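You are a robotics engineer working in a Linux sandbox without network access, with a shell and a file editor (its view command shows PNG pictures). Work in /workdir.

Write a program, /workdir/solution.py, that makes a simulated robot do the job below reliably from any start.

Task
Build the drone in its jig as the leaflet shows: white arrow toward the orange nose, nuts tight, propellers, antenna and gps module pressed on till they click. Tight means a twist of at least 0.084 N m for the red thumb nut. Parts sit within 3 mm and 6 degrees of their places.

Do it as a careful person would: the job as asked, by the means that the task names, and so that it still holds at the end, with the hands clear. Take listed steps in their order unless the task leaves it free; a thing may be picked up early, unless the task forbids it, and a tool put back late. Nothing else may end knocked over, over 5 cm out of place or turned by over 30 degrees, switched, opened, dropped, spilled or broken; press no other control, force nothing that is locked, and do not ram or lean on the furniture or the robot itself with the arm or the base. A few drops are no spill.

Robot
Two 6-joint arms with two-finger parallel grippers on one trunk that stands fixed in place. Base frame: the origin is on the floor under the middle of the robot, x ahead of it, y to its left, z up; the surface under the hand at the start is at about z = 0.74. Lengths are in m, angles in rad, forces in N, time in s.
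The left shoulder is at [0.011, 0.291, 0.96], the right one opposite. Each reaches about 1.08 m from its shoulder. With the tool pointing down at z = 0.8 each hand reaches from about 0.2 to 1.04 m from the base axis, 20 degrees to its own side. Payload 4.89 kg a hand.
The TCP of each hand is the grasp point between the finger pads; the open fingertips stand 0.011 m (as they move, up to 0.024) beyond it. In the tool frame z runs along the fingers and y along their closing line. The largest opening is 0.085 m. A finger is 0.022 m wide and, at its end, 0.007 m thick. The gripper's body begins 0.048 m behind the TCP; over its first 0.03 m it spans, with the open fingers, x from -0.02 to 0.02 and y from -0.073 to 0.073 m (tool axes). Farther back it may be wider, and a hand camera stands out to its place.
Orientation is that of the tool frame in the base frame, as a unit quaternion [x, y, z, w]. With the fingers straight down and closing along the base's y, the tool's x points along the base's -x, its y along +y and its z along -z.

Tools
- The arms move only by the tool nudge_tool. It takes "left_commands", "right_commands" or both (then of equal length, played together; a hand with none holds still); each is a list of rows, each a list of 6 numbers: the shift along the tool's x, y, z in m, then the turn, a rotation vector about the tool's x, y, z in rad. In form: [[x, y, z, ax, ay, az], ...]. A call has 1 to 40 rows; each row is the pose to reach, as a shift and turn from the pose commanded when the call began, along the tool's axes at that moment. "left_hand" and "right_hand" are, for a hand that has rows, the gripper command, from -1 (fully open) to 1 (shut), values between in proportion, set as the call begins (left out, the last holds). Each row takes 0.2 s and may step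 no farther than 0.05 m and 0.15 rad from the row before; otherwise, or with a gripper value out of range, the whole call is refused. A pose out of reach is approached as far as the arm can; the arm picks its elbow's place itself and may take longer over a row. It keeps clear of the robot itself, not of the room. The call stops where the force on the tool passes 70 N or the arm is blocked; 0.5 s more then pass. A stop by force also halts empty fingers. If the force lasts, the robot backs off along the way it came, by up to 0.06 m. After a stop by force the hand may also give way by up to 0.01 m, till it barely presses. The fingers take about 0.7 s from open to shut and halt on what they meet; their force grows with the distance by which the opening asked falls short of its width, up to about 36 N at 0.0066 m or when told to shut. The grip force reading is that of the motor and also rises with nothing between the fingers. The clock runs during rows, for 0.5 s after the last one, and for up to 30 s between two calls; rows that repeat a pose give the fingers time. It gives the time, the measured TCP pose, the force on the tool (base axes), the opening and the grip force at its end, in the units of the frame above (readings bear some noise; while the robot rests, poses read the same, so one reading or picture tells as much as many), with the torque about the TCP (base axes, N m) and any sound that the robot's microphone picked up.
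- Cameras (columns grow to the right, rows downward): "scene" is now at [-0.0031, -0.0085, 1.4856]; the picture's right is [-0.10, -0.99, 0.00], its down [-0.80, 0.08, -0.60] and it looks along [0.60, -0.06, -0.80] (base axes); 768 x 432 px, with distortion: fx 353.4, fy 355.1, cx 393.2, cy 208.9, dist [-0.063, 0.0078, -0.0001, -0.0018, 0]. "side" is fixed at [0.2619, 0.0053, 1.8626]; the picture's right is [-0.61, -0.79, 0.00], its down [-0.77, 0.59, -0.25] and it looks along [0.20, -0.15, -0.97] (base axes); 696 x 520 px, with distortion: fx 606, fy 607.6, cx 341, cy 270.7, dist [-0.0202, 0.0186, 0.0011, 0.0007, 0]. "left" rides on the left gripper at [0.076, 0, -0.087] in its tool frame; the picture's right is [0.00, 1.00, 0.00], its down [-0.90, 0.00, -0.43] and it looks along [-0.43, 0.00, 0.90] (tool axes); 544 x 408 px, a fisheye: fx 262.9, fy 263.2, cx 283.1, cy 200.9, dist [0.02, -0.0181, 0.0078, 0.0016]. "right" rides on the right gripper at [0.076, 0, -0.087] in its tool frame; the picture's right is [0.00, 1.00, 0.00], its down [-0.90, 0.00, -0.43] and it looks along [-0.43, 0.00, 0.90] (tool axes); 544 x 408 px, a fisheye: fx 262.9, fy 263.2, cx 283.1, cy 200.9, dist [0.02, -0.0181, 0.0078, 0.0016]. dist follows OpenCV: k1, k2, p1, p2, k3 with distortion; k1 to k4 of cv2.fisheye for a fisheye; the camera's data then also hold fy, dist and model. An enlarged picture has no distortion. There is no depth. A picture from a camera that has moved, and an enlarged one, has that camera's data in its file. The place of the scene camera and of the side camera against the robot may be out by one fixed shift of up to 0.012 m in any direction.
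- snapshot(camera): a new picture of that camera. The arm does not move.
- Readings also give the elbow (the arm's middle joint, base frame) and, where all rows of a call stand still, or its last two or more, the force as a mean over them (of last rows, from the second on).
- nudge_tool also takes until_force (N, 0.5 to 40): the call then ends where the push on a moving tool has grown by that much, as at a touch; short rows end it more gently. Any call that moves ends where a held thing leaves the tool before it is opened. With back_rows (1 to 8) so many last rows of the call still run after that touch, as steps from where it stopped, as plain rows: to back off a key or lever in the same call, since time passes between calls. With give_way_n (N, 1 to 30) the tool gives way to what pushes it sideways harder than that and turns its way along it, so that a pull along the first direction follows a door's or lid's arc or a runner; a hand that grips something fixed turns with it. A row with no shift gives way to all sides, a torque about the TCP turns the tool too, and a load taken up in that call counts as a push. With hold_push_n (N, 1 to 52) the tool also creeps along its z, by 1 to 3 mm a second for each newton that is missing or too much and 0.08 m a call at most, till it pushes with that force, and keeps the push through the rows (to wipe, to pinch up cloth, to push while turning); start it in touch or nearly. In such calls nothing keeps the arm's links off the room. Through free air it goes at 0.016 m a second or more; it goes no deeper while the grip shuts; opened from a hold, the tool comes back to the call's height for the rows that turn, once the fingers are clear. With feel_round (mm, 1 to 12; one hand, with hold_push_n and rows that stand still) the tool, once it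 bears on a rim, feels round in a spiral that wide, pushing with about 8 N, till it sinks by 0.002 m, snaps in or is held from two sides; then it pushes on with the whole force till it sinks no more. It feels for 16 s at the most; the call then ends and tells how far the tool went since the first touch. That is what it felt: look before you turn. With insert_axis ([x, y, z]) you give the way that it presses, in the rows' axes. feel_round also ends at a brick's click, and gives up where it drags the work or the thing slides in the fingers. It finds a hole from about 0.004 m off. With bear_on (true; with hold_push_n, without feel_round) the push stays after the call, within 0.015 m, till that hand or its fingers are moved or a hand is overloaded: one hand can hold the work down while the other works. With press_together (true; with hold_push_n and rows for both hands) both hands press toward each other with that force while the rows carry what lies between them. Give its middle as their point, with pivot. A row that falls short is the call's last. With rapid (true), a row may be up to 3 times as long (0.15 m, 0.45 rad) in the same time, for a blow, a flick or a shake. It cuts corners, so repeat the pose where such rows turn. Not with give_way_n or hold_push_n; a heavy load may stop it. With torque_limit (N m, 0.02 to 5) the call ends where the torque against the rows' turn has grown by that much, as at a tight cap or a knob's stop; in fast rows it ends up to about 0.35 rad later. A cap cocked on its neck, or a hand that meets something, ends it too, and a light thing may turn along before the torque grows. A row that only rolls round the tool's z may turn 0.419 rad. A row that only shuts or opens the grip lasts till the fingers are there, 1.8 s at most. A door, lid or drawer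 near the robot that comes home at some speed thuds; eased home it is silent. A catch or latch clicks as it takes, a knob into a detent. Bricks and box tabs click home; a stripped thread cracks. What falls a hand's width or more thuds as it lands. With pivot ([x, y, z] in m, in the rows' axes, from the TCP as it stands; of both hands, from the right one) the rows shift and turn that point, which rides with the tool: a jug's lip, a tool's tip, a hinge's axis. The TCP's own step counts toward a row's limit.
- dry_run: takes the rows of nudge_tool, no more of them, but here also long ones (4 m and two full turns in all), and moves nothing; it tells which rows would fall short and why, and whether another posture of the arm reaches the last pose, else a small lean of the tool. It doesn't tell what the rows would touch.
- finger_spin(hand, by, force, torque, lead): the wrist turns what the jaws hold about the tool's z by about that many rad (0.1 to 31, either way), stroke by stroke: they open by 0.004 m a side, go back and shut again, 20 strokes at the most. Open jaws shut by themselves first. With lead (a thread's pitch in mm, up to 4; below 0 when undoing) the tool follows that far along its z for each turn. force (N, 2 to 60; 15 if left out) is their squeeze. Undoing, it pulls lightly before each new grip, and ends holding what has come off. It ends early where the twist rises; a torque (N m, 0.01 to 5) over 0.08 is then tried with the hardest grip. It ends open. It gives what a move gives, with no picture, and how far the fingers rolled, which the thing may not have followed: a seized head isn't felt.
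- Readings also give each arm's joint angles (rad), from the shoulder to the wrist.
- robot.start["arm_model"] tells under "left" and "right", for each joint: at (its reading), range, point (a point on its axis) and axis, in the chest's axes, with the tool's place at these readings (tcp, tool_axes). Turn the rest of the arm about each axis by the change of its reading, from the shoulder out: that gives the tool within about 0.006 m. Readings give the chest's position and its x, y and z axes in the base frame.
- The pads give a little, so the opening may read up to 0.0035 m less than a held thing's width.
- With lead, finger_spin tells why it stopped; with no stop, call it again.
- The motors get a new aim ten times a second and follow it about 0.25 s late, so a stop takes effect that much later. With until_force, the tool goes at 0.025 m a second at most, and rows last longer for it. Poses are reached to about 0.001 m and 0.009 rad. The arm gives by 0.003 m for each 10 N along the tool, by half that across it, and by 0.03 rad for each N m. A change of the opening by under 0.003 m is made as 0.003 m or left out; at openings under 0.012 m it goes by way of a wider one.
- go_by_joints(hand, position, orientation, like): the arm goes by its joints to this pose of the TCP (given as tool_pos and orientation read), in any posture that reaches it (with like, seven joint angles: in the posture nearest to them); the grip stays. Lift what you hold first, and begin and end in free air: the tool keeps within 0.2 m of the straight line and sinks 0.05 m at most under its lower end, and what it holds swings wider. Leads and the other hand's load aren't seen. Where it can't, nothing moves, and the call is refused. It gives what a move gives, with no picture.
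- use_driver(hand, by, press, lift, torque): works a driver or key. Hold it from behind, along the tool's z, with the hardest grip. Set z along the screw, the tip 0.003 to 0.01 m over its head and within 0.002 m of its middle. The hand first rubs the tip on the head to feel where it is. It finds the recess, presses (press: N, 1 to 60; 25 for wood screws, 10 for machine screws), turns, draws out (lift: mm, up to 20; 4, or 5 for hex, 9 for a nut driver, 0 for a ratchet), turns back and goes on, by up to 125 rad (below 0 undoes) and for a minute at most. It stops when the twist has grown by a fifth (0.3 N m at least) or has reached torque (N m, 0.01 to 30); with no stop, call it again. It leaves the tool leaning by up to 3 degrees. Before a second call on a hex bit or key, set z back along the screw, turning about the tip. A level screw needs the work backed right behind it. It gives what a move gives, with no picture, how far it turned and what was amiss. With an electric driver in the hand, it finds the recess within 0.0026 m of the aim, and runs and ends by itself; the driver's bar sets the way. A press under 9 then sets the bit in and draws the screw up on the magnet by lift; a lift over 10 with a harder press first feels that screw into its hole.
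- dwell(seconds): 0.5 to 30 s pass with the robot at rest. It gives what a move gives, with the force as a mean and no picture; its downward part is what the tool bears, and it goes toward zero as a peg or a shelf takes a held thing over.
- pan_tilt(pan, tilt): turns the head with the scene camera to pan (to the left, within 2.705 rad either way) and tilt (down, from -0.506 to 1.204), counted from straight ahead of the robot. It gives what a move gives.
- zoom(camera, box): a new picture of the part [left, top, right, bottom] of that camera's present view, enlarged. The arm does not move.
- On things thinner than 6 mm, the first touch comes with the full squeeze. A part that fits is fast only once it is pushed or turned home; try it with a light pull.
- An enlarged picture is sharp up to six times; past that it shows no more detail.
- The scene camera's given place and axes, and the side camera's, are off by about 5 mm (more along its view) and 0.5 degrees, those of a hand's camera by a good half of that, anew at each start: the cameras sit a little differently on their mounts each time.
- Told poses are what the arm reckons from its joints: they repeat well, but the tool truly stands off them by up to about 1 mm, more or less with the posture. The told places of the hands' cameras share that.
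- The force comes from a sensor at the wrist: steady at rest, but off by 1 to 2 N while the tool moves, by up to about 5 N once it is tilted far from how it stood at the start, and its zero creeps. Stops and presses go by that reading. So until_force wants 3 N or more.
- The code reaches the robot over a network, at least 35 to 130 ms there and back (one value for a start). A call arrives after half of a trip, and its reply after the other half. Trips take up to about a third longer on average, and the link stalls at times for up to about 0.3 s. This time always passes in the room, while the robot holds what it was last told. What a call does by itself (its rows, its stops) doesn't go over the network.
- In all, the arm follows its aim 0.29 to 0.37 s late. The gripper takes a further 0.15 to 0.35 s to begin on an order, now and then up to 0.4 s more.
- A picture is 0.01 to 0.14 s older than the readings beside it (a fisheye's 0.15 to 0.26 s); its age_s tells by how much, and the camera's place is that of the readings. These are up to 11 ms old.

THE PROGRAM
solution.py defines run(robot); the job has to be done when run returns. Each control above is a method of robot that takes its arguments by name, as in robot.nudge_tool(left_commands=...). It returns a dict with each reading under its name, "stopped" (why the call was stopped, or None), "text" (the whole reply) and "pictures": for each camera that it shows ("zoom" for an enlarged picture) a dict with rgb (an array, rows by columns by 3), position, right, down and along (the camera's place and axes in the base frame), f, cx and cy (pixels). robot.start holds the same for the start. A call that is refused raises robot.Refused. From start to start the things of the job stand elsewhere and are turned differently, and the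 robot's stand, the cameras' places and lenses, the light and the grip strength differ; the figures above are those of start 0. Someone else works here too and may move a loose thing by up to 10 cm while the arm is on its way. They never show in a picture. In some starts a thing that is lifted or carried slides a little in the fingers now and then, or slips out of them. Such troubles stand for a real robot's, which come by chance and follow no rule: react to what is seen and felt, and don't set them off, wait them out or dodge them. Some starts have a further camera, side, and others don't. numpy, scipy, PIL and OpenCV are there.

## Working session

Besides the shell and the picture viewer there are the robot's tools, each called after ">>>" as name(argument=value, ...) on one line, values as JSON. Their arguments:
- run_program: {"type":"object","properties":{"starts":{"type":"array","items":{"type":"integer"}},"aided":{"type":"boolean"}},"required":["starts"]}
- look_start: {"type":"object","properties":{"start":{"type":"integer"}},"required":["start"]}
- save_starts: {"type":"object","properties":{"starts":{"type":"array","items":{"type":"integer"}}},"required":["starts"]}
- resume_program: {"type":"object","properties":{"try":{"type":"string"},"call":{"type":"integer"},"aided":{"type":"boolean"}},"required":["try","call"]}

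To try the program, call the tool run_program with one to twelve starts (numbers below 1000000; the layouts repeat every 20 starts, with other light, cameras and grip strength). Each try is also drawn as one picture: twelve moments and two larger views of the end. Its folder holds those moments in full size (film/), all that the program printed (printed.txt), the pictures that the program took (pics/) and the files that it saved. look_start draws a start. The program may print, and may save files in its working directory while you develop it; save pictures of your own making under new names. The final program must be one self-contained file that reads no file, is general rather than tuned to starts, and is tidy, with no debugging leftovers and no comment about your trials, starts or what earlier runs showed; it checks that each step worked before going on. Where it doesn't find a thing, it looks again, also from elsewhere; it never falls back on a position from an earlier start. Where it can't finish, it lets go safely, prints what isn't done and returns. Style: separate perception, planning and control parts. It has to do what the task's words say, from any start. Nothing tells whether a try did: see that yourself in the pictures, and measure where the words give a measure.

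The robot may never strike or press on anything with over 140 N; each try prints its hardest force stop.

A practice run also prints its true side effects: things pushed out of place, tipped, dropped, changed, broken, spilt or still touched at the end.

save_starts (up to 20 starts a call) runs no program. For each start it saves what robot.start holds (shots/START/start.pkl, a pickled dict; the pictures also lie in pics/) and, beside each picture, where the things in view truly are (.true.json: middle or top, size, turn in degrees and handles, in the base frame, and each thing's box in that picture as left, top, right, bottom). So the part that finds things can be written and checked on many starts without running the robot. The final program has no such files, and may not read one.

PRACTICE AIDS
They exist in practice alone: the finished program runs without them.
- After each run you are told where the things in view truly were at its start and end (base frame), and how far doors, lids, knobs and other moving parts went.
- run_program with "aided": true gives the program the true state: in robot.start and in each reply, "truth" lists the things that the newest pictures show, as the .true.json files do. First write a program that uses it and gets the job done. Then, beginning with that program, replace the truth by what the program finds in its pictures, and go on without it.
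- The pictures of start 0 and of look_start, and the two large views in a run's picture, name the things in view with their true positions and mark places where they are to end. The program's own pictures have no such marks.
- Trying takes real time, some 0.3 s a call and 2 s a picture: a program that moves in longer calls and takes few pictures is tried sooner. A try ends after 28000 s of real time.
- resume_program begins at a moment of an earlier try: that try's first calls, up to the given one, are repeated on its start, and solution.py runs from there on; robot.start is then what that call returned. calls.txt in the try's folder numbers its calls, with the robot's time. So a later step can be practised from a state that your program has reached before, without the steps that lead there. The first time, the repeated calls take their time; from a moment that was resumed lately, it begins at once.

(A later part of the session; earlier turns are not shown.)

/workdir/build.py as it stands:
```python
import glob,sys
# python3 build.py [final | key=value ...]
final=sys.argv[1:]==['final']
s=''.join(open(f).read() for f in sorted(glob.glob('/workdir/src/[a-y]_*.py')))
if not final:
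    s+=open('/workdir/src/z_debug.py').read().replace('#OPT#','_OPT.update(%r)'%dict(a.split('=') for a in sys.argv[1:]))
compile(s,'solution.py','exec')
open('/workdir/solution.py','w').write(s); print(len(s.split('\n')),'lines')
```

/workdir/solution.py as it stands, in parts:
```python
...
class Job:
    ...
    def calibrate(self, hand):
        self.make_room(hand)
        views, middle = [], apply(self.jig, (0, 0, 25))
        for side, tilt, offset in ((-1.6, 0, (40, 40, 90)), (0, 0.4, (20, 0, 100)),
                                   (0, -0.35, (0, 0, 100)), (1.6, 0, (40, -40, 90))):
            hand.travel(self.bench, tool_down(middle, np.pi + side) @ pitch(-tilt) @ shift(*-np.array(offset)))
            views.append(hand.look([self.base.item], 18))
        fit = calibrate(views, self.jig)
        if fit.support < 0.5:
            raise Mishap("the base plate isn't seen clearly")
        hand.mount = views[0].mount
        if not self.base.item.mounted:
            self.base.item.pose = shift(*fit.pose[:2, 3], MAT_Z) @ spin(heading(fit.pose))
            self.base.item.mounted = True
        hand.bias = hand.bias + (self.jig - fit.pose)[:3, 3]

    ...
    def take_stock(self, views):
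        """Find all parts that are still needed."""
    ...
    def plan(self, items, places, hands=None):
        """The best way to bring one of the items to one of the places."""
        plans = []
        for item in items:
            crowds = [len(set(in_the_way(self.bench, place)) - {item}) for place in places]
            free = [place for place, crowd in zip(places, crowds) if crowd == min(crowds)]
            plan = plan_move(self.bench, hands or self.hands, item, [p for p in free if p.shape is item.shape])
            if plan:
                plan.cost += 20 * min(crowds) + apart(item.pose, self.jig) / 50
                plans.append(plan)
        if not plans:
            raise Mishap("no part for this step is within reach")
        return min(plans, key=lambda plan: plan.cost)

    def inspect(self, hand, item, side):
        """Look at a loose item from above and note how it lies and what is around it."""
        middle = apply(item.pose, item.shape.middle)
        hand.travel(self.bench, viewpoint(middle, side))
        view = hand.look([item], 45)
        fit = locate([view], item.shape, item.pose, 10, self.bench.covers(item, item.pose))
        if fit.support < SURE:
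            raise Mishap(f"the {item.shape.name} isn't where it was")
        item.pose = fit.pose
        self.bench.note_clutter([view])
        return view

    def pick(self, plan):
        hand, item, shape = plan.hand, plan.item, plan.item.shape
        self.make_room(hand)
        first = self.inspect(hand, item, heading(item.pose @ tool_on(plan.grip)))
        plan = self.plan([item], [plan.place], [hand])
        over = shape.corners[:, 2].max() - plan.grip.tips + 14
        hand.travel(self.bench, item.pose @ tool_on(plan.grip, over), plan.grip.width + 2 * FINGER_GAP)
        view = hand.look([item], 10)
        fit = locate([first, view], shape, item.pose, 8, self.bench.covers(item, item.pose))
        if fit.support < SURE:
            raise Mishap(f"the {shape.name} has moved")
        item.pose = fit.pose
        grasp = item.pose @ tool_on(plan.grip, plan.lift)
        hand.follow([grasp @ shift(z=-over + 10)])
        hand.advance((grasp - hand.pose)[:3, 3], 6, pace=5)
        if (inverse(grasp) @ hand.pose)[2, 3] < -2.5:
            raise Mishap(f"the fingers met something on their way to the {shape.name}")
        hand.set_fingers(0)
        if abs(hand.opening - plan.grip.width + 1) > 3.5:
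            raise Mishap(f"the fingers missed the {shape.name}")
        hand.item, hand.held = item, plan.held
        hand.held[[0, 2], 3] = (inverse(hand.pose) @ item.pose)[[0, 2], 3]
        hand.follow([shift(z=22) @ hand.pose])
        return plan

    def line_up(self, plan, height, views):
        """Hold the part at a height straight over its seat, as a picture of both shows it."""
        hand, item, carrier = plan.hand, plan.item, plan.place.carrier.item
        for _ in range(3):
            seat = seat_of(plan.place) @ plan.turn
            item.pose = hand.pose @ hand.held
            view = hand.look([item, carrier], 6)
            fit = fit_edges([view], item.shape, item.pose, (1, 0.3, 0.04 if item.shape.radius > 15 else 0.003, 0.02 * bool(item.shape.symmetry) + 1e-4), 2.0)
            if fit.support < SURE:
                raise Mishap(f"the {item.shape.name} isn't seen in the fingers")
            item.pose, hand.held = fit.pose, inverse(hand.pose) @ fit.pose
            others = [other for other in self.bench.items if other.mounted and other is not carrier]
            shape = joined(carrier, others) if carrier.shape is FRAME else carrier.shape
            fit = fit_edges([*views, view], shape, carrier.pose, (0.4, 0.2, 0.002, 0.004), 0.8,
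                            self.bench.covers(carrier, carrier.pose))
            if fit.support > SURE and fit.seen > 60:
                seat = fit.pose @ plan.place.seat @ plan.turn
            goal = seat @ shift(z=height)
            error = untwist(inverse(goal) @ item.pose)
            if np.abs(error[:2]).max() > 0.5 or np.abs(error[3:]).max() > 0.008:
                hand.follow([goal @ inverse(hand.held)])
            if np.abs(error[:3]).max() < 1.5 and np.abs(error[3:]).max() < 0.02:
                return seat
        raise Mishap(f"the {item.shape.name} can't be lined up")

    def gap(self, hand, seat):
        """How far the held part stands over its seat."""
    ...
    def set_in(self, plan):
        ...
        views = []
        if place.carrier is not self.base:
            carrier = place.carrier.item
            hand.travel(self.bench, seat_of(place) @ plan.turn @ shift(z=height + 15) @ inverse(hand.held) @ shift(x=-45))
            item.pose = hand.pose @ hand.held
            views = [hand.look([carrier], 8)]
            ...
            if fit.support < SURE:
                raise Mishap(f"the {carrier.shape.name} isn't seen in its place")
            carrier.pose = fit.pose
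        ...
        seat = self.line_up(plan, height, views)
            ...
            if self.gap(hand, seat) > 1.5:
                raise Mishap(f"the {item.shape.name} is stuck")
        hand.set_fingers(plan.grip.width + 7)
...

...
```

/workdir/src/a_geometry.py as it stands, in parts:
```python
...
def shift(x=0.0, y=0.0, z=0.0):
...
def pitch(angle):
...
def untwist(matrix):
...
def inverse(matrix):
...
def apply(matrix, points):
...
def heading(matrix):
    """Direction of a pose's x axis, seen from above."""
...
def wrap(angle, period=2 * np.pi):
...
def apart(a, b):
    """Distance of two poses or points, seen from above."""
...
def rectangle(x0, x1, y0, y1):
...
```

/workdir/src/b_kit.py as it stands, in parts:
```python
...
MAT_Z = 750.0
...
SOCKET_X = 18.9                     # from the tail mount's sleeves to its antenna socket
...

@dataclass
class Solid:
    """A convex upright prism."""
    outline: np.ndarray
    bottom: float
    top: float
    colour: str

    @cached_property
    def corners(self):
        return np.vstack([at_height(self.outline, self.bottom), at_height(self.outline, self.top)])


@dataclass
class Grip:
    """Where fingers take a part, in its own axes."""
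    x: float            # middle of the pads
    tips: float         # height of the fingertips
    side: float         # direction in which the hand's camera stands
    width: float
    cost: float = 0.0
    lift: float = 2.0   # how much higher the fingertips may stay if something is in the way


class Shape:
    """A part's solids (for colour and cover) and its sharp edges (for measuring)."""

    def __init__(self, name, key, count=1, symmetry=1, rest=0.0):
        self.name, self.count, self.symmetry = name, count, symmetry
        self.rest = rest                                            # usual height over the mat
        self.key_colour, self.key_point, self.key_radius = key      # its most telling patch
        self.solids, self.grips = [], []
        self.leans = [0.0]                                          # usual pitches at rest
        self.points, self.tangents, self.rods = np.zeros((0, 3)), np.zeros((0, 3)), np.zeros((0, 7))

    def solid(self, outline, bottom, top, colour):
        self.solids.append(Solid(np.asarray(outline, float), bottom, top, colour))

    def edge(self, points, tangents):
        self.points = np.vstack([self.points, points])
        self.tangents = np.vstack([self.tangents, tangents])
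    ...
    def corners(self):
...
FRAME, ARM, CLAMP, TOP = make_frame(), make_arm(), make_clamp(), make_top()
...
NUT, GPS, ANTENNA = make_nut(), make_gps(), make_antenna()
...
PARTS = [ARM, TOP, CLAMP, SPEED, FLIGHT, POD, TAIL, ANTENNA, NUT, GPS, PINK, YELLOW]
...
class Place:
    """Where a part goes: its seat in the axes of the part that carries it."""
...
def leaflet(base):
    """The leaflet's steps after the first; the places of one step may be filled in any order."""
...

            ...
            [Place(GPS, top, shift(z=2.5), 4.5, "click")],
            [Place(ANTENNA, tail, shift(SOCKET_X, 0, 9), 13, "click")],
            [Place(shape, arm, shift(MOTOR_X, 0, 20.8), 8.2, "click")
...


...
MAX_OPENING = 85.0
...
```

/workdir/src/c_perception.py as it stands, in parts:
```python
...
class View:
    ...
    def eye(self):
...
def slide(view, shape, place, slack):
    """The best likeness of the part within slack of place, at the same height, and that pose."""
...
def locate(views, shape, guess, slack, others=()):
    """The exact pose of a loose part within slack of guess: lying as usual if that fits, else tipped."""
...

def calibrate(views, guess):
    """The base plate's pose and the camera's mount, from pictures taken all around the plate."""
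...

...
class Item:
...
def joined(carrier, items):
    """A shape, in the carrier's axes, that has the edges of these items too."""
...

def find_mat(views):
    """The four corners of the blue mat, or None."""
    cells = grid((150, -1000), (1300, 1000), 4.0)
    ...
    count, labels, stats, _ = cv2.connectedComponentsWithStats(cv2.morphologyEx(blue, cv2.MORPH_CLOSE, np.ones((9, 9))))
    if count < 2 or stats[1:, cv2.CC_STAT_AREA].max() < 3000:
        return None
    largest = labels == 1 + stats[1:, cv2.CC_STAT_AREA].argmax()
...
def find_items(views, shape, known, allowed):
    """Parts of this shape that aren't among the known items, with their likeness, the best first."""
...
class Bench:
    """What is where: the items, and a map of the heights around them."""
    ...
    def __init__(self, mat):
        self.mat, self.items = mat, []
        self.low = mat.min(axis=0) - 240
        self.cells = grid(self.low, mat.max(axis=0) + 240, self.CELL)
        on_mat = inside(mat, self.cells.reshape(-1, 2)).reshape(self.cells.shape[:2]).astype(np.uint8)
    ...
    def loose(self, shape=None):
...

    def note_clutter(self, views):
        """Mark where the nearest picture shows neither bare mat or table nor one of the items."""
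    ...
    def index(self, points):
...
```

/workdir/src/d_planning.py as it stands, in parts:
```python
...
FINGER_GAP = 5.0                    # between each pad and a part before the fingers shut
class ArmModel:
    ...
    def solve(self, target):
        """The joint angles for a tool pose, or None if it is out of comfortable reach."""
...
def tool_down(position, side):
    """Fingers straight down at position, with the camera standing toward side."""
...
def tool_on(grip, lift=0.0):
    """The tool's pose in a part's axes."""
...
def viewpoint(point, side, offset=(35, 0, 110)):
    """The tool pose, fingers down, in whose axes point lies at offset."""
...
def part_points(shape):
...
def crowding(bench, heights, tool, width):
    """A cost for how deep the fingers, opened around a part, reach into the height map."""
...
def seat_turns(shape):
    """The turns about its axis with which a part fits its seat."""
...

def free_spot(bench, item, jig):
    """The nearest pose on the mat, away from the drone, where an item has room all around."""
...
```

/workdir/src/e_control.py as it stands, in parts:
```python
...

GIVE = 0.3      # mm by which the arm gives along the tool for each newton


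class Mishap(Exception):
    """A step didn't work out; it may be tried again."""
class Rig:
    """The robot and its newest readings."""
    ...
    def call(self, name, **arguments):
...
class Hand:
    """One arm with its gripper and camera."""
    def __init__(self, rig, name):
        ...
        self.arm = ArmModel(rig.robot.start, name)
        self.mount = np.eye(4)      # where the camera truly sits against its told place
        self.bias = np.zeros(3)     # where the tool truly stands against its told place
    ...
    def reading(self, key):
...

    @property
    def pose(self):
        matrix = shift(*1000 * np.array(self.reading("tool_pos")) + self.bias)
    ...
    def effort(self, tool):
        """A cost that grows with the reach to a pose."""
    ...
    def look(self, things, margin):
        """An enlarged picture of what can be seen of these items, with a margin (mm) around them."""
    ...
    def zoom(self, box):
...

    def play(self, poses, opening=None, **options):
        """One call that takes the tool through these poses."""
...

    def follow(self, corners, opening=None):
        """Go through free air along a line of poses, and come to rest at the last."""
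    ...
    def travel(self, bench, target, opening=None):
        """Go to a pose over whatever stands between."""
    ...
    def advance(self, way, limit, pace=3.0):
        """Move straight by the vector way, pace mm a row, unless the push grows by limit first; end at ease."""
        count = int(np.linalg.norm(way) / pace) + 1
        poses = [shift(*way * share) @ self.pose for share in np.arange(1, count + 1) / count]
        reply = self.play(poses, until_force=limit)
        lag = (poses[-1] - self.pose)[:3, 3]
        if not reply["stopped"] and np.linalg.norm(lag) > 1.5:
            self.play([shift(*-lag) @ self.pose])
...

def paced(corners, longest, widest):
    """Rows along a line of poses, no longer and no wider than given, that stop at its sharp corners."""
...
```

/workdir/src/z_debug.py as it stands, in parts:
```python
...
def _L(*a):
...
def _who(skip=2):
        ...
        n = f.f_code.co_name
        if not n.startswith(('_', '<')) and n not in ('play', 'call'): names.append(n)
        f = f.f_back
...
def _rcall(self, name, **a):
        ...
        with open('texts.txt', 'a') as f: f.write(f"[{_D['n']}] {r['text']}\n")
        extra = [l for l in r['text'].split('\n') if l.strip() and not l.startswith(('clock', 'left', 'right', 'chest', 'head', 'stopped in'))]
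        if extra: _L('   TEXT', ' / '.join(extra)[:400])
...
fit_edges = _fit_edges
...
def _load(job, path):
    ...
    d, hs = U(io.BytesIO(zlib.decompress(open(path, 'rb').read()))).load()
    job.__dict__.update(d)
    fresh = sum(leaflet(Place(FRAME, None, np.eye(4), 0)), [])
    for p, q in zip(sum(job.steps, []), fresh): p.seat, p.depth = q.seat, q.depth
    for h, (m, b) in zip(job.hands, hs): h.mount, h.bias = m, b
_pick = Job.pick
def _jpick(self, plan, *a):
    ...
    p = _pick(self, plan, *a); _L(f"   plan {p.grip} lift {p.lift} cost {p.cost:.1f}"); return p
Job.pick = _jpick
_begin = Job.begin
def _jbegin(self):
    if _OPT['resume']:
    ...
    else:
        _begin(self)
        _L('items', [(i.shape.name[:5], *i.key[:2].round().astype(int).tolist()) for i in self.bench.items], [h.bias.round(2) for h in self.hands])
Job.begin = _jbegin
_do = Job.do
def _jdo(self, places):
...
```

View /tmp/a.png

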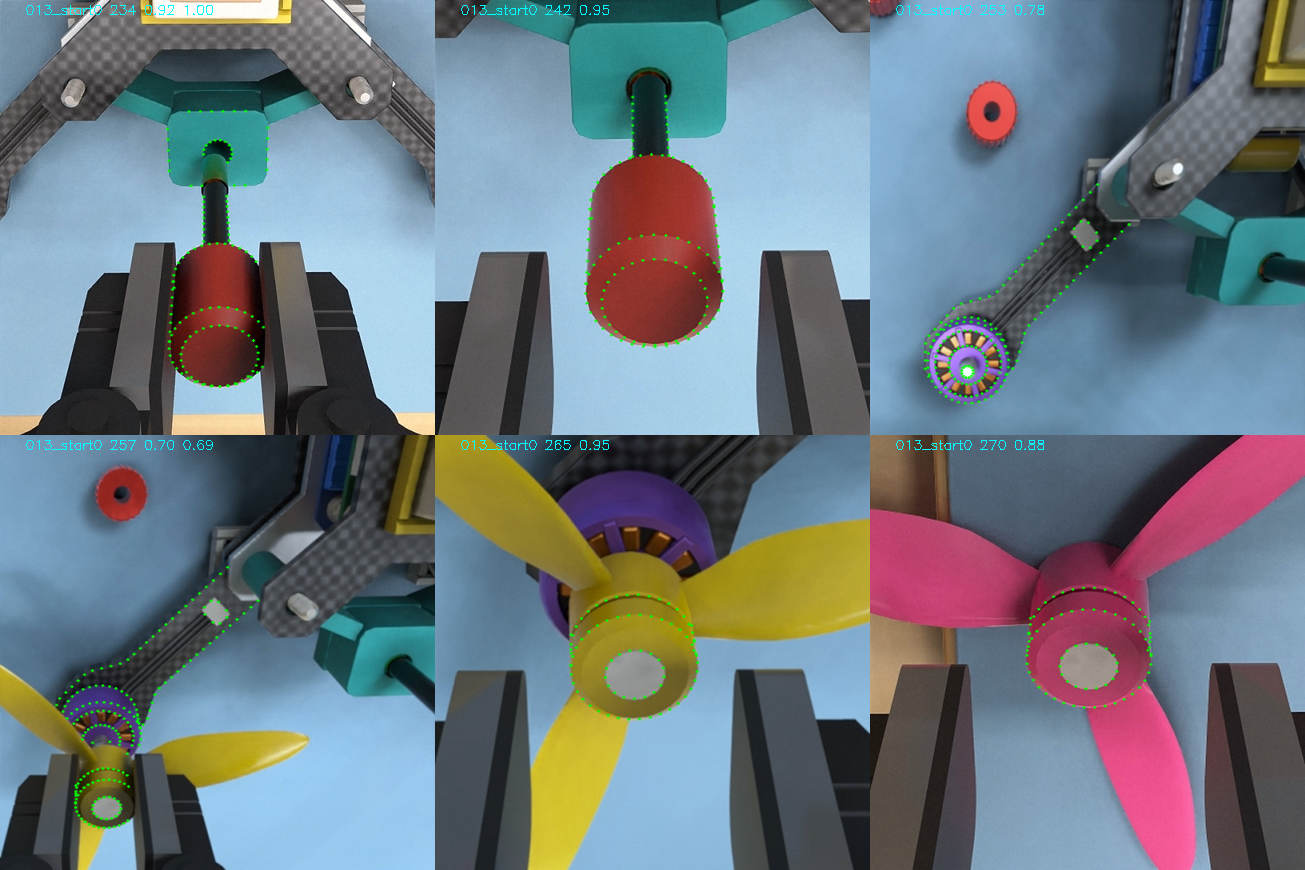

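View /workdir/runs/013_start0/film.png

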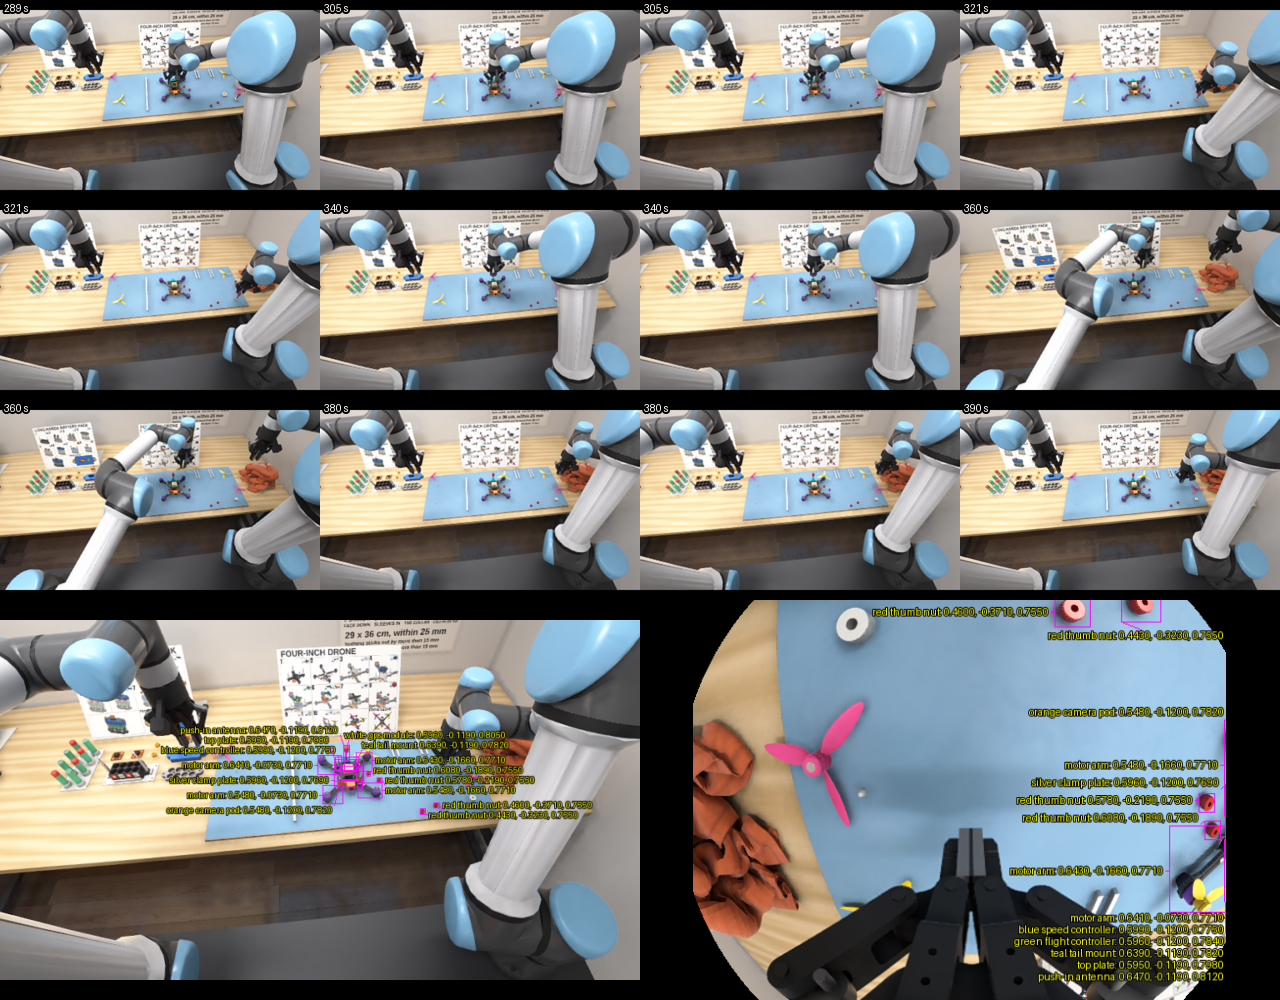

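```bash
cd /workdir
cat > src/f_job.py <<'E'


# ======================================================================================
# The job
# ======================================================================================

SURE = 0.42             # share of a part's edges that a picture must confirm
SURVEY_BOXES = ([100, 15, 315, 250], [251, 15, 466, 250])
TIGHT = 0.14            # N m, safely above what the task asks for
THREAD_PITCH = 0.7
CLICK_PUSHES = (28, 36)
PATIENCE = 8            # mishaps in a row before the job is given up


class Job:
    def __init__(self, robot):
        self.rig = Rig(robot)
        self.hands = self.rig.hands
        self.bench = Bench(rectangle(400, 750, -450, 450))
        self.base = Place(FRAME, None, np.eye(4), 0)
        self.steps = leaflet(self.base)
        self.in_work = None     # the place to which a part was last brought

    @property
    def jig(self):
        return self.base.item.pose

    # Getting to know the bench.

    def outlook(self, hand, back=0.0):
        """The pose high over the hand's half of the mat."""
        x, y = self.bench.mat.mean(axis=0)
        return tool_down((x - 5 - back, y + hand.side * 250, MAT_Z + 340), np.pi)

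    def park(self, hand):
        aside = shift(y=hand.side * 130, z=-40) @ self.outlook(hand, 80)
        if apart(hand.pose, aside) > 20:
            hand.travel(self.bench, aside)

    def make_room(self, hand):
        for other in self.hands:
            if other is not hand:
                self.park(other)

    def survey(self, back=0.0):
        """Pictures of the whole mat, two by each hand."""
        views = {}
        for hand in sorted(self.hands, key=lambda hand: hand.pose[2, 3]):
            self.make_room(hand)
            hand.travel(self.bench, self.outlook(hand, back), MAX_OPENING)
            views[hand] = [hand.zoom(box) for box in SURVEY_BOXES]
        return views

    def calibrate(self, hand):
        """Measure the base plate from four sides, and with it how the hand's camera sits."""
        self.make_room(hand)
        views, frame = [], self.base.item
        for side, tilt, offset in ((-1.6, 0, (40, 40, 90)), (0, 0.4, (20, 0, 100)),
                                   (0, -0.35, (0, 0, 100)), (1.6, 0, (40, -40, 90))):
            aim = tool_down(apply(self.jig, (0, 0, 25)), np.pi + side)
            hand.travel(self.bench, aim @ pitch(-tilt) @ shift(*-np.array(offset)))
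            views.append(hand.look([frame], 18))
        fit = calibrate(views, self.jig)
        if fit.support < 0.5:
            raise Mishap("the base plate isn't seen clearly")
        hand.mount = views[0].mount
        if not frame.mounted:
            frame.pose, frame.mounted = shift(*fit.pose[:2, 3], MAT_Z) @ spin(heading(fit.pose)), True
        hand.bias = hand.bias + (self.jig - fit.pose)[:3, 3]

    def begin(self, setbacks):
        """Find the mat, the jig and the parts."""
        self.bench = Bench(find_mat([hand.lens for hand in self.hands], self.bench.mat))
        self.bench.clutter[:] = False
        seen = self.survey(look_back(setbacks))
        views = sum(seen.values(), [])
        self.bench = Bench(find_mat(views, self.bench.mat))
        frames = find_items(views, FRAME, [], self.bench.near_mat)
        self.bench.items = [item for _, item in frames[:1]]
        self.bench.note_clutter(views)
        if not frames:
            raise Mishap("the jig isn't seen")
        self.base.item = self.bench.items[0]
        for hand in list(seen)[::-1]:
            self.calibrate(hand)
            for view in seen[hand]:
                view.mount = hand.mount
        self.bench.take_stock(views)

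    # Taking a part.

    def plan(self, items, places, hands=None):
        """The best way to bring one of the items to one of the places."""
        plan = choose(self.bench, hands or self.hands, items, places, self.jig)
        if not plan:
            raise Mishap(f"no {places[0].shape.name} is within reach" if items else f"no {places[0].shape.name} is seen")
        return plan

    def inspect(self, hand, item, side):
        """Look at a loose item from above and note how it lies and what is around it."""
        hand.travel(self.bench, viewpoint(apply(item.pose, item.shape.middle), side))
        view = hand.look([item], 45)
        fit = locate([view], item.shape, item.pose, 10, self.bench.covers(item, item.pose))
        if fit.support < SURE:
            self.bench.misses.append(copy(item))
            raise Mishap(f"the {item.shape.name} isn't where it was seen")
        item.pose = fit.pose
        self.bench.note_clutter([view])
        return view

    def take(self, plan):
        """Grip the item where it lies; returns the plan as it stands after a close look."""
        hand, item, shape = plan.hand, plan.item, plan.item.shape
        self.make_room(hand)
        first = self.inspect(hand, item, heading(item.pose @ tool_on(plan.grip)))
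        plan = self.plan([item], [plan.place], [hand])
        over = shape.corners[:, 2].max() - plan.grip.tips + 14
        hand.travel(self.bench, item.pose @ tool_on(plan.grip, over), plan.grip.width + 2 * FINGER_GAP)
        fit = locate([first, hand.look([item], 10)], shape, item.pose, 8, self.bench.covers(item, item.pose))
        if fit.support < SURE:
            raise Mishap(f"the {shape.name} has moved")
        item.pose = fit.pose
        grasp = item.pose @ tool_on(plan.grip, plan.lift)
        self.bench.failed_grips.append(grasp)
        hand.follow([grasp @ shift(z=10 - over)])
        hand.advance((grasp - hand.pose)[:3, 3], 6, pace=5)
        if (inverse(grasp) @ hand.pose)[2, 3] < -2.5:
            raise Mishap(f"the fingers met something on their way to the {shape.name}")
        hand.set_fingers(0)
        if abs(hand.opening - plan.grip.width + 0.5) > 3:
            hand.set_fingers(plan.grip.width + 2 * FINGER_GAP)
            raise Mishap(f"the fingers missed the {shape.name}")
        self.bench.failed_grips.pop()
        hand.item, hand.held = item, plan.held
        hand.held[[0, 2], 3] = (inverse(hand.pose) @ item.pose)[[0, 2], 3]
        return plan

    def put_aside(self, hand):
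        """Set what the hand holds down on a free spot of the mat."""
        item = hand.item
        item.pose = hand.pose @ hand.held
        spot = free_spot(self.bench, item, self.jig)
        hand.follow([shift(z=22) @ hand.pose])
        hand.travel(self.bench, shift(z=14) @ spot @ inverse(hand.held))
        hand.advance(np.array([0, 0, -22.0]), 3, pace=1.5)
        item.pose = hand.pose @ hand.held
        hand.let_go(30)

    # Mounting a part.

    def look_at_carrier(self, plan):
        """Measure the part that is to carry the held one, while it isn't hidden yet."""
        hand, carrier = plan.hand, plan.place.carrier.item
        hand.travel(self.bench, plan.seat @ shift(z=plan.place.depth + 19) @ inverse(hand.held) @ shift(x=-45))
        plan.item.pose = hand.pose @ hand.held
        view = hand.look([carrier], 8)
        fit = fit_edges([view], carrier.shape, carrier.pose, (1, 0.4, 0.02, 0.03), 2.0,
                        self.bench.covers(carrier, carrier.pose))
        if fit.support < SURE:
            raise Mishap(f"the {carrier.shape.name} isn't seen in its place")
        carrier.pose = fit.pose
        return view

    def line_up(self, plan, views):
        """Hold the part straight over its seat, as a picture of both shows it; returns the seat."""
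        hand, item, carrier = plan.hand, plan.item, plan.place.carrier.item
        others = [other for other in self.bench.items if other.mounted and other is not carrier]
        landmark = joined(carrier, others) if carrier.shape is FRAME else carrier.shape
        above = shift(z=plan.place.depth + 4)
        hand.travel(self.bench, plan.seat @ above @ inverse(hand.held))
        for _ in range(4):
            item.pose = hand.pose @ hand.held
            view = hand.look([item, carrier], 6)
            fit = locate_held(view, item.shape, item.pose)
            if fit.support < SURE:
                raise Mishap(f"the {item.shape.name} isn't seen in the fingers")
            item.pose, hand.held = fit.pose, inverse(hand.pose) @ fit.pose
            fit = fit_edges([*views, view], landmark, carrier.pose, (0.4, 0.2, 0.002, 0.004), 0.8,
                            self.bench.covers(carrier, carrier.pose))
            seat = fit.pose @ plan.place.seat @ plan.turn if fit.support > SURE and fit.seen > 50 else plan.seat
            error = untwist(inverse(seat @ above) @ item.pose)
            if np.abs(error[:2]).max() > 0.5 or np.abs(error[3:]).max() > 0.008:
                hand.follow([seat @ above @ inverse(hand.held)])
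            if np.abs(error[:3]).max() < 1.5 and np.abs(error[3:]).max() < 0.02:
                return seat
        raise Mishap(f"the {item.shape.name} can't be lined up")

    def lower(self, plan, seat, feel):
        """Lower the part onto its bolts, shaft or socket; tells whether it got as far as it should."""
        hand, place, down = plan.hand, plan.place, -seat[:3, 2]
        left_over = 2.0 if place.fastening == "rest" else min(4.8, place.depth / 2)
        if hand.gap(seat) > place.depth:
            hand.advance(down * 8.5, 4, pace=1.2)
        if hand.gap(seat) > max(place.depth - 3, left_over):
            if not feel:
                return False
            hand.feel_round(down)
        if hand.gap(seat) > 5:
            hand.advance(down * (hand.gap(seat) - 3), 8)
        hand.advance(down * (hand.gap(seat) + 2.5), 4, pace=1.2)
        if hand.gap(seat) > left_over and feel:
            hand.feel_round(down)
        return hand.gap(seat) < left_over

    def bring(self, plan):
        """Carry the held part to its place and lower it; returns its seat."""
        hand = plan.hand
        hand.follow([shift(z=22) @ hand.pose])
        views = [] if plan.place.carrier is self.base else [self.look_at_carrier(plan)]
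        self.in_work = plan.place
        for attempt in range(4):
            seat = self.line_up(plan, views)
            if self.lower(plan, seat, feel=attempt > 0):
                return seat
            hand.follow([shift(*seat[:3, 2] * (plan.place.depth + 5 - hand.gap(seat))) @ hand.pose])
        raise Mishap(f"the {plan.item.shape.name} doesn't go on")

    def screw_down(self, hand, seat):
        """Run the nut down with a light grip, then tighten it."""
        hand.roll(hand.roll_room[0], hold_push_n=3)
        for _ in range(6):
            hand.roll(hand.roll_room[1], opening=21)
            hand.roll(hand.roll_room[0], THREAD_PITCH, opening=11)
            if hand.opening < 11.7:
                break
        hand.roll(hand.roll_room[1] / 2, opening=21)
        self.tighten(hand, seat)

    def tighten(self, hand, seat):
        for _ in range(5):
            turned, tight = hand.spin(12, TIGHT, THREAD_PITCH)
            if tight and turned < 0.5:
                return
        raise Mishap("the thumb nut doesn't get tight")

    def press_home(self, hand, seat):
        for push in CLICK_PUSHES:
            if "snap" in hand.advance(-seat[:3, 2] * (hand.gap(seat) + push), push, pace=1.5)["text"]:
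                return
        if hand.gap(seat) > 0.5:
            raise Mishap(f"the {hand.item.shape.name} doesn't click home")

    def mount(self, plan):
        plan = self.take(plan)
        hand, item, place = plan.hand, plan.item, plan.place
        seat = on_its_way_in(item, place)
        if seat is None:
            seat = self.bring(plan)
        elif not self.lower(plan, seat, feel=True):
            raise Mishap(f"the {item.shape.name} is stuck")
        try:
            if place.fastening == "screw":
                self.screw_down(hand, seat)
            elif place.fastening == "click":
                self.press_home(hand, seat)
        finally:
            item.pose = seat
            hand.let_go(place.depth + 15)
        fit = fit_edges([hand.look([item], 10)], item.shape, seat, (0.5, 1, 0.02, 0.01), 2.0,
                        self.bench.covers(item, seat))
        error = untwist(inverse(seat) @ fit.pose)
        if fit.support < SURE or np.abs(error[:3]).max() > 2.5 or np.abs(error[3:]).max() > 0.08:
            raise Mishap(f"the {item.shape.name} doesn't sit in its place")
        item.pose, item.mounted, place.item = fit.pose, True, item

    def fill_one(self, places):
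        """Mount one part of a step, or clear away what lies where it is to go."""
        plan = self.plan([item for place in places for item in self.bench.loose(place.shape)], places)
        blockers = [item for item in in_the_way(self.bench, plan.place) if item is not plan.item]
        if blockers:
            self.put_aside(self.take(self.plan(blockers[:1], [None])).hand)
        else:
            self.mount(plan)

    # Going on after a mishap.

    def free_hands(self):
        """Put down what the hands still hold, and take them up from the work."""
        for hand in self.hands:
            if hand.item and hand.opening > 3:
                self.put_aside(hand)
            elif hand.pose[2, 3] < MAT_Z + 150:
                hand.item = None
                hand.follow([hand.pose @ shift(z=-35)])

    def left_in_place(self):
        """The part, if any, that got onto the place last worked at without being finished."""
        place, self.in_work = self.in_work, None
        if place is None or place.item:
            return []
        seat, hand = seat_of(place), min(self.hands, key=lambda hand: apart(hand.pose, self.jig))
        self.make_room(hand)
        views = []
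        for offset in ((35, 0, 110), (0, 0, 85)):
            hand.travel(self.bench, viewpoint(apply(seat, place.shape.middle), np.pi, offset), MAX_OPENING)
            views.append(hand.look([Item(place.shape, seat)], 20))
        covers = [(item.pose, item.shape.solids) for item in self.bench.items if item.mounted]
        fit = locate(views, place.shape, seat @ shift(z=3), 12, covers)
        if fit.support < 0.6:
            return []
        self.in_work = place
        return [Item(place.shape, fit.pose)]

    def recover(self, setbacks):
        self.free_hands()
        if self.base.item and self.base.item.mounted:
            known = self.left_in_place()
            self.bench.take_stock(sum(self.survey(look_back(setbacks)).values(), []), known)

    def persist(self, action):
        """Carry out an action; after a mishap, see how things stand and try again."""
        for setbacks in range(PATIENCE):
            try:
                if setbacks:
                    self.recover(setbacks)
                return action(setbacks)
            except Mishap as mishap:
                print(f"Trying again: {mishap}.")
        raise Mishap("too many mishaps in a row")

    def do(self, places):
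        while empty := [place for place in places if place.item is None]:
            self.persist(lambda _: self.fill_one(empty))

    def run(self):
        try:
            self.persist(self.begin)
            for places in self.steps:
                self.do(places)
        except Mishap as mishap:
            missing = [place.shape.name for places in self.steps for place in places if place.item is None]
            print(f"Giving up: {mishap}. Not mounted: {', '.join(missing)}.")
        else:
            print("The drone is built.")
        self.free_hands()
        for hand in sorted(self.hands, key=lambda hand: hand.pose[2, 3]):
            self.park(hand)


def run(robot):
    cv2.setNumThreads(1)
    Job(robot).run()
E
python3 - <<'E'
def sub(f,old,new,n=1):
    s=open(f).read(); assert s.count(old)>=1,(f,old); open(f,'w').write(s.replace(old,new))
def cut(f,a,b,new):
    s=open(f).read(); i=s.index(a); j=s.index(b,i) if b else len(s); open(f,'w').write(s[:i]+new+s[j:])
K,P,L,C,Z=['src/'+n for n in ('b_kit.py','c_perception.py','d_planning.py','e_control.py','z_debug.py')]
sub(K,'shift(SOCKET_X, 0, 9), 13,','shift(SOCKET_X, 0, 7.5), 14.4,')
sub(P,'''def find_mat(views):
    """The four corners of the blue mat, or None."""''','''def find_mat(views, otherwise):
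    """The four corners of the blue mat, if the views show it."""''')
sub(P,'''.max() < 3000:
        return None''','''.max() < 3000:
        return otherwise''')
sub(P,'''def calibrate(views, guess):''','''def locate_held(view, shape, guess):
    """The pose of a part in the fingers: as it was gripped if that fits, else slid between the pads."""
    turning = 0.02 if shape.symmetry in (1, 4) else 1e-4
    firm = fit_edges([view], shape, guess, (1, 0.3, 0.04 if shape.symmetry in (1, 4) else 0.004, turning), 2.0)
    if firm.support > 0.7:
        return firm
    pads = view.tool @ shift(z=18)
    slips = [pads @ shift(x, 0, z) @ pitch(angle) @ inverse(pads) @ guess
             for x in (-5, -2.5, 0, 2.5, 5) for z in (0, 3, 6) for angle in (-0.3, -0.15, 0, 0.15, 0.3)]
    slips = sorted(slips, key=lambda slip: -slide(view, shape, slip, 0)[0])[:8]
    slid = max((fit_edges([view], shape, slip, (1.5, 1.5, 0.08, turning), 2.0) for slip in [guess, *slips]),
               key=lambda fit: fit.support)
    return slid if slid.support > firm.support + 0.08 else firm


def calibrate(views, guess):''')
sub(P,'''        self.mat, self.items = mat, []
''','''        self.mat, self.items = mat, []
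        self.misses, self.failed_grips = [], []     # sightings that a close look didn't confirm; tool poses
''')
sub(P,'''    def note_clutter(self, views):''','''    def take_stock(self, views, known=()):
        """Find anew all parts that are still needed, besides the known ones."""
        self.items = [item for item in self.items if item.mounted] + list(known)
        for shape in PARTS:
            needed = shape.count - sum(item.shape is shape for item in self.items)
            if needed > 0:
                found = find_items(views, shape, self.items, self.near_mat)
                found.sort(key=lambda sighting: 0.2 * self.times_missed(sighting[1]) - sighting[0])
                self.items += [item for _, item in found[:needed]]
        self.note_clutter(views)

    def times_missed(self, item):
        return sum(miss.shape is item.shape and apart(miss.key, item.key) < 8 for miss in self.misses)

    def note_clutter(self, views):''')
cut(L,'@dataclass\nclass Plan','def free_spot','''@dataclass
class Plan:
    hand: "Hand"
    item: Item
    grip: Grip
    lift: float
    place: Place            # None if the item is only to be put aside
    turn: np.ndarray        # of the part about its axis, in its seat
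    cost: float

    @property
    def held(self):
        """The part's pose in the tool's axes."""
        return inverse(tool_on(self.grip, self.lift))

    @property
    def seat(self):
        return seat_of(self.place) @ self.turn if self.place else self.item.pose


def seat_of(place):
    return place.carrier.item.pose @ place.seat


def on_its_way_in(item, place):
    """The seat, turned like the item, if the item is on its bolts, shaft or socket already."""
    offset = inverse(seat_of(place)) @ item.pose
    period = 2 * np.pi / item.shape.symmetry if item.shape.symmetry in (1, 4) else 1e-9
    twisted = wrap(heading(offset), period)
    if apart(offset, (0, 0)) < 2.5 and offset[2, 3] < place.depth - 2 and offset[2, 2] > 0.98 and abs(twisted) < 0.12:
        return seat_of(place) @ spin(heading(offset) - twisted)
    return None


def grip_options(bench, heights, item):
    """The grips of an item with their costs and lifts, the best first."""
    options = []
    for grip in item.shape.grips:
        cost, lift = min((crowding(bench, heights, item.pose @ tool_on(grip, lift), grip.width) + lift / 2, lift)
                         for lift in np.linspace(0, grip.lift, 3))
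        tool = item.pose @ tool_on(grip, lift)
        failures = sum(apart(tool, other) < 6 and abs(tool[:3, 1] @ other[:3, 1]) > 0.9 for other in bench.failed_grips)
        options.append((cost + grip.cost + 10 * failures + 0.4 * abs(wrap(heading(tool) - np.pi)), grip, lift))
    return sorted(options, key=lambda option: option[0])


def plan_move(bench, hands, item, places):
    """The best hand, grip and place for an item, or None if no hand reaches."""
    heights, plans = bench.heights([item]), []
    for cost, grip, lift in grip_options(bench, heights, item)[:8]:
        pick = item.pose @ tool_on(grip, lift)
        for place in places:
            for turn in seat_turns(item.shape) if place else [None]:
                put = seat_of(place) @ turn @ tool_on(grip, lift) if place else pick
                total = cost + crowding(bench, heights, put, grip.width - 3) + 0.6 * abs(wrap(heading(put) - np.pi))
                plans += [(Plan(hand, item, grip, lift, place, turn, total + hand.effort(pick)), pick, put)
                          for hand in hands]
    for plan, pick, put in sorted(plans, key=lambda entry: entry[0].cost)[:80]:
        if all(plan.hand.arm.solve(shift(z=z) @ tool) is not None for tool in (pick, put) for z in (0, 90)):
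            return plan
    return None


def choose(bench, hands, items, places, jig):
    """The best plan for any of the items: free places first, and items that lie near the jig."""
    plans = []
    for item in dict.fromkeys(items):
        own = [place for place in places if place is None or place.shape is item.shape]
        begun = [place for place in own if place and on_its_way_in(item, place) is not None]
        crowds = {place: len(set(in_the_way(bench, place)) - {item}) if place else 0 for place in begun or own}
        plan = plan_move(bench, hands, item, [place for place in crowds if crowds[place] == min(crowds.values())])
        if plan:
            plan.cost += 20 * crowds[plan.place] + apart(item.pose, jig) / 50 - 1000 * len(begun)
            plans.append(plan)
    return min(plans, key=lambda plan: plan.cost, default=None)


def in_the_way(bench, place, margin=14):
    """The loose items that lie under or close to the part of a place."""
    if place.fastening != "rest":
        return []
    outline = apply(seat_of(place), part_points(place.shape))[:, :2]
    return [item for item in bench.loose() if apart(item.pose, seat_of(place)) < 200 and item.shape is not ANTENNA
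            and cdist(outline, apply(item.pose, part_points(item.shape))[:, :2]).min() < margin]


def look_back(setbacks):
    """How far back from the mat's middle to survey it; after setbacks, from other places."""
    return (0, 0, 70, -60)[setbacks % 4]


''')
cut(C,'    @property\n    def roll_room','def paced','''    def gap(self, seat):
        """How far the held part stands over its seat."""
        return (inverse(seat) @ self.pose @ self.held)[2, 3]

    def feel_round(self, way):
        """Press the held part along way and circle till it slips into its hole."""
        axis = self.pose[:3, :3].T @ way
        self.play([self.pose] * 2, hold_push_n=8, feel_round=2.5, insert_axis=axis.tolist())

    @property
    def roll_room(self):
        """How far the wrist may still roll about the tool's z, forward and back."""
        return sorted(-self.arm.winding * (np.array([-2.82, 2.82]) - self.reading("joint angles")[-1]), reverse=True)

    def roll(self, angle, lead=0.0, opening=None, **options):
        """Set the fingers, then turn about the tool's z, going along it by lead for each full turn."""
        angles = [0.0] * (4 if opening else 0) + np.linspace(0, angle, int(abs(angle) / 0.41) + 2)[1:].tolist()
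        return self.nudge([[0, 0, 1e-3 * lead * a / (2 * np.pi), 0, 0, a] for a in angles], opening, **options)

    def spin(self, angle, torque, lead):
        """Turn a nut stroke by stroke; tells how far the fingers rolled and whether the torque was reached."""
        reply = self.rig.call("finger_spin", hand=self.name, by=angle, force=20, torque=torque, lead=lead)
        return abs(reply["fingers rolled"]), "torque asked for" in (reply["stopped"] or "")

    def set_fingers(self, opening):
        return self.play([self.pose], opening)

    def let_go(self, distance):
        """Open the fingers a little and draw back."""
        if self.reading("grasp_force") > 2:
            self.set_fingers(min(self.opening + 8, MAX_OPENING))
        self.item = None
        self.follow([self.pose @ shift(z=-distance)])


''')
cut(C,'    def play(self','    def follow','''    def nudge(self, rows, opening, **options):
        if opening is not None:
            options[f"{self.name}_hand"] = float(np.clip(1 - 2 * opening / MAX_OPENING, -1, 1))
        return self.rig.call("nudge_tool", **{f"{self.name}_commands": rows}, **options)

    def play(self, poses, opening=None, **options):
        """One call that takes the tool through these poses."""
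        rows = np.array([untwist(inverse(self.pose) @ p) for p in poses]) * [1e-3, 1e-3, 1e-3, 1, 1, 1]
        return self.nudge(rows.tolist(), opening, **options)

''')
sub(C,'''        self.mount = np.eye(4)  ''','''        self.side = np.sign(self.arm.points[0, 1])
        self.mount = np.eye(4)  ''')
sub(C,'''GIVE = 0.3      # mm by which the arm gives along the tool for each newton


''','')
sub(C,'''        count = int(np.linalg.norm(way) / pace) + 1
''','''        count = min(int(np.linalg.norm(way) / pace) + 1, 40)
''')
sub(C,'''        lag = (poses[-1] - self.pose)[:3, 3]
''','''        if self.item and self.opening < 3:
            raise Mishap(f"the {self.item.shape.name} has slipped out")
        lag = (poses[-1] - self.pose)[:3, 3]
''')
sub(Z,"_pick = Job.pick","_pick = Job.take"); sub(Z,"Job.pick = _jpick","Job.take = _jpick")
sub(Z,"def _jbegin(self):","def _jbegin(self, k):"); sub(Z,"        _begin(self)","        _begin(self, k)")
sub(Z,"n not in ('play', 'call')","n not in ('play', 'call', 'nudge')")
sub(Z,"'head', 'stopped in'","'head', 'stopped', 'strokes'")
sub(Z,"    job.__dict__.update(d)\n","    job.__dict__.update(d)\n    for k in ('misses', 'failed_grips'): job.bench.__dict__.setdefault(k, [])\n")
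sub(Z,"_do = Job.do","""_gap = Hand.gap
_lower = Job.lower
def _jlower(self, plan, seat, feel):
    r = _lower(self, plan, seat, feel); _L(f"   lower {plan.item.shape.name} {r} gap {plan.hand.gap(seat):.1f}"); return r
Job.lower = _jlower
print = lambda *a, _p=print: (_L('PRINT', *a), str(a[0]).startswith('Trying') or _p(*a))
_do = Job.do""")
E
grep -n "fingers rolled" runs/012_start0/texts.txt | head -1; cat runs/012_start0/calls.txt | sed -n '215,217p' | cut -c1-200; python3 build.py skip="thumb nut"; cat dev/t3.py | head -30
```

```text
225:fingers rolled: 2.601
215 321.9 s finger_spin
216 321.9 s zoom
217 352.3 s finger_spin
1891 lines
from lib import *
ims=[];im2=[]
for s in range(4):
    L=pickle.load(open(f'/workdir/runs/006_start{s}/log.pkl','rb'))
    vs=[View(e[2],np.eye(4),tp(e[3]),85) for e in L if e[0]=='survey']
    t=time.time()
    b=Bench(find_mat(vs)); fr=find_items(vs,FRAME,[],b.near_mat)[0][1]
    for k,h in enumerate(('left','right')):
        cv=[View(e[2],np.eye(4),tp(e[3]),85) for e in L if e[1]==h and e[0]=='cal']
        f=calibrate(cv,fr.pose); print(h,show(f.pose),round(f.support,2))
        for v in vs[2*k:2*k+2]: v.mount=cv[0].mount
    b=Bench(find_mat(vs)); b.items=[Item(FRAME,f.pose,True)]
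    for sh in PARTS:
        f=find_items(vs,sh,b.items,b.near_mat)
        b.items+=[i for l,i in f[:sh.count]]
        print('  ',sh.name[:6],[round(float(l),2) for l,i in f[:sh.count+1]],end=';')
    b.note_clutter(vs); H=b.heights()
    print('t',time.time()-t)
    ims.append(cv2.applyColorMap(np.clip((H-735)*3.5,0,255).astype(np.uint8),cv2.COLORMAP_TURBO)[100:330])
    if s<2: im2+=[(np.dstack([v.colour(c) for c in ('mat','yellow','white')])*255).astype(np.uint8) for v in (vs[0],vs[1],vs[3])]
mont(ims,'/tmp/a.png',2,1.2); mont(im2,'/tmp/b.png',3,0.8)
```

```bash
cd /workdir; python3 -m pyflakes solution.py 2>&1 | head; python3 - <<'E'
import ast,builtins
t=ast.parse(open('/workdir/solution.py').read())
defined=set(dir(builtins))
for n in ast.walk(t):
    if isinstance(n,(ast.FunctionDef,ast.ClassDef)): defined.add(n.name)
    elif isinstance(n,ast.Name) and isinstance(n.ctx,ast.Store): defined.add(n.id)
    elif isinstance(n,ast.arg): defined.add(n.arg)
    elif isinstance(n,ast.alias): defined.add((n.asname or n.name).split('.')[0])
    elif isinstance(n,ast.ExceptHandler) and n.name: defined.add(n.name)
print({n.id for n in ast.walk(t) if isinstance(n,ast.Name) and n.id not in defined})
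E
python3 build.py skip="thumb nut" stop="clamp plate"
```

```text
python3.13: No module named pyflakes
set()
1891 lines
```

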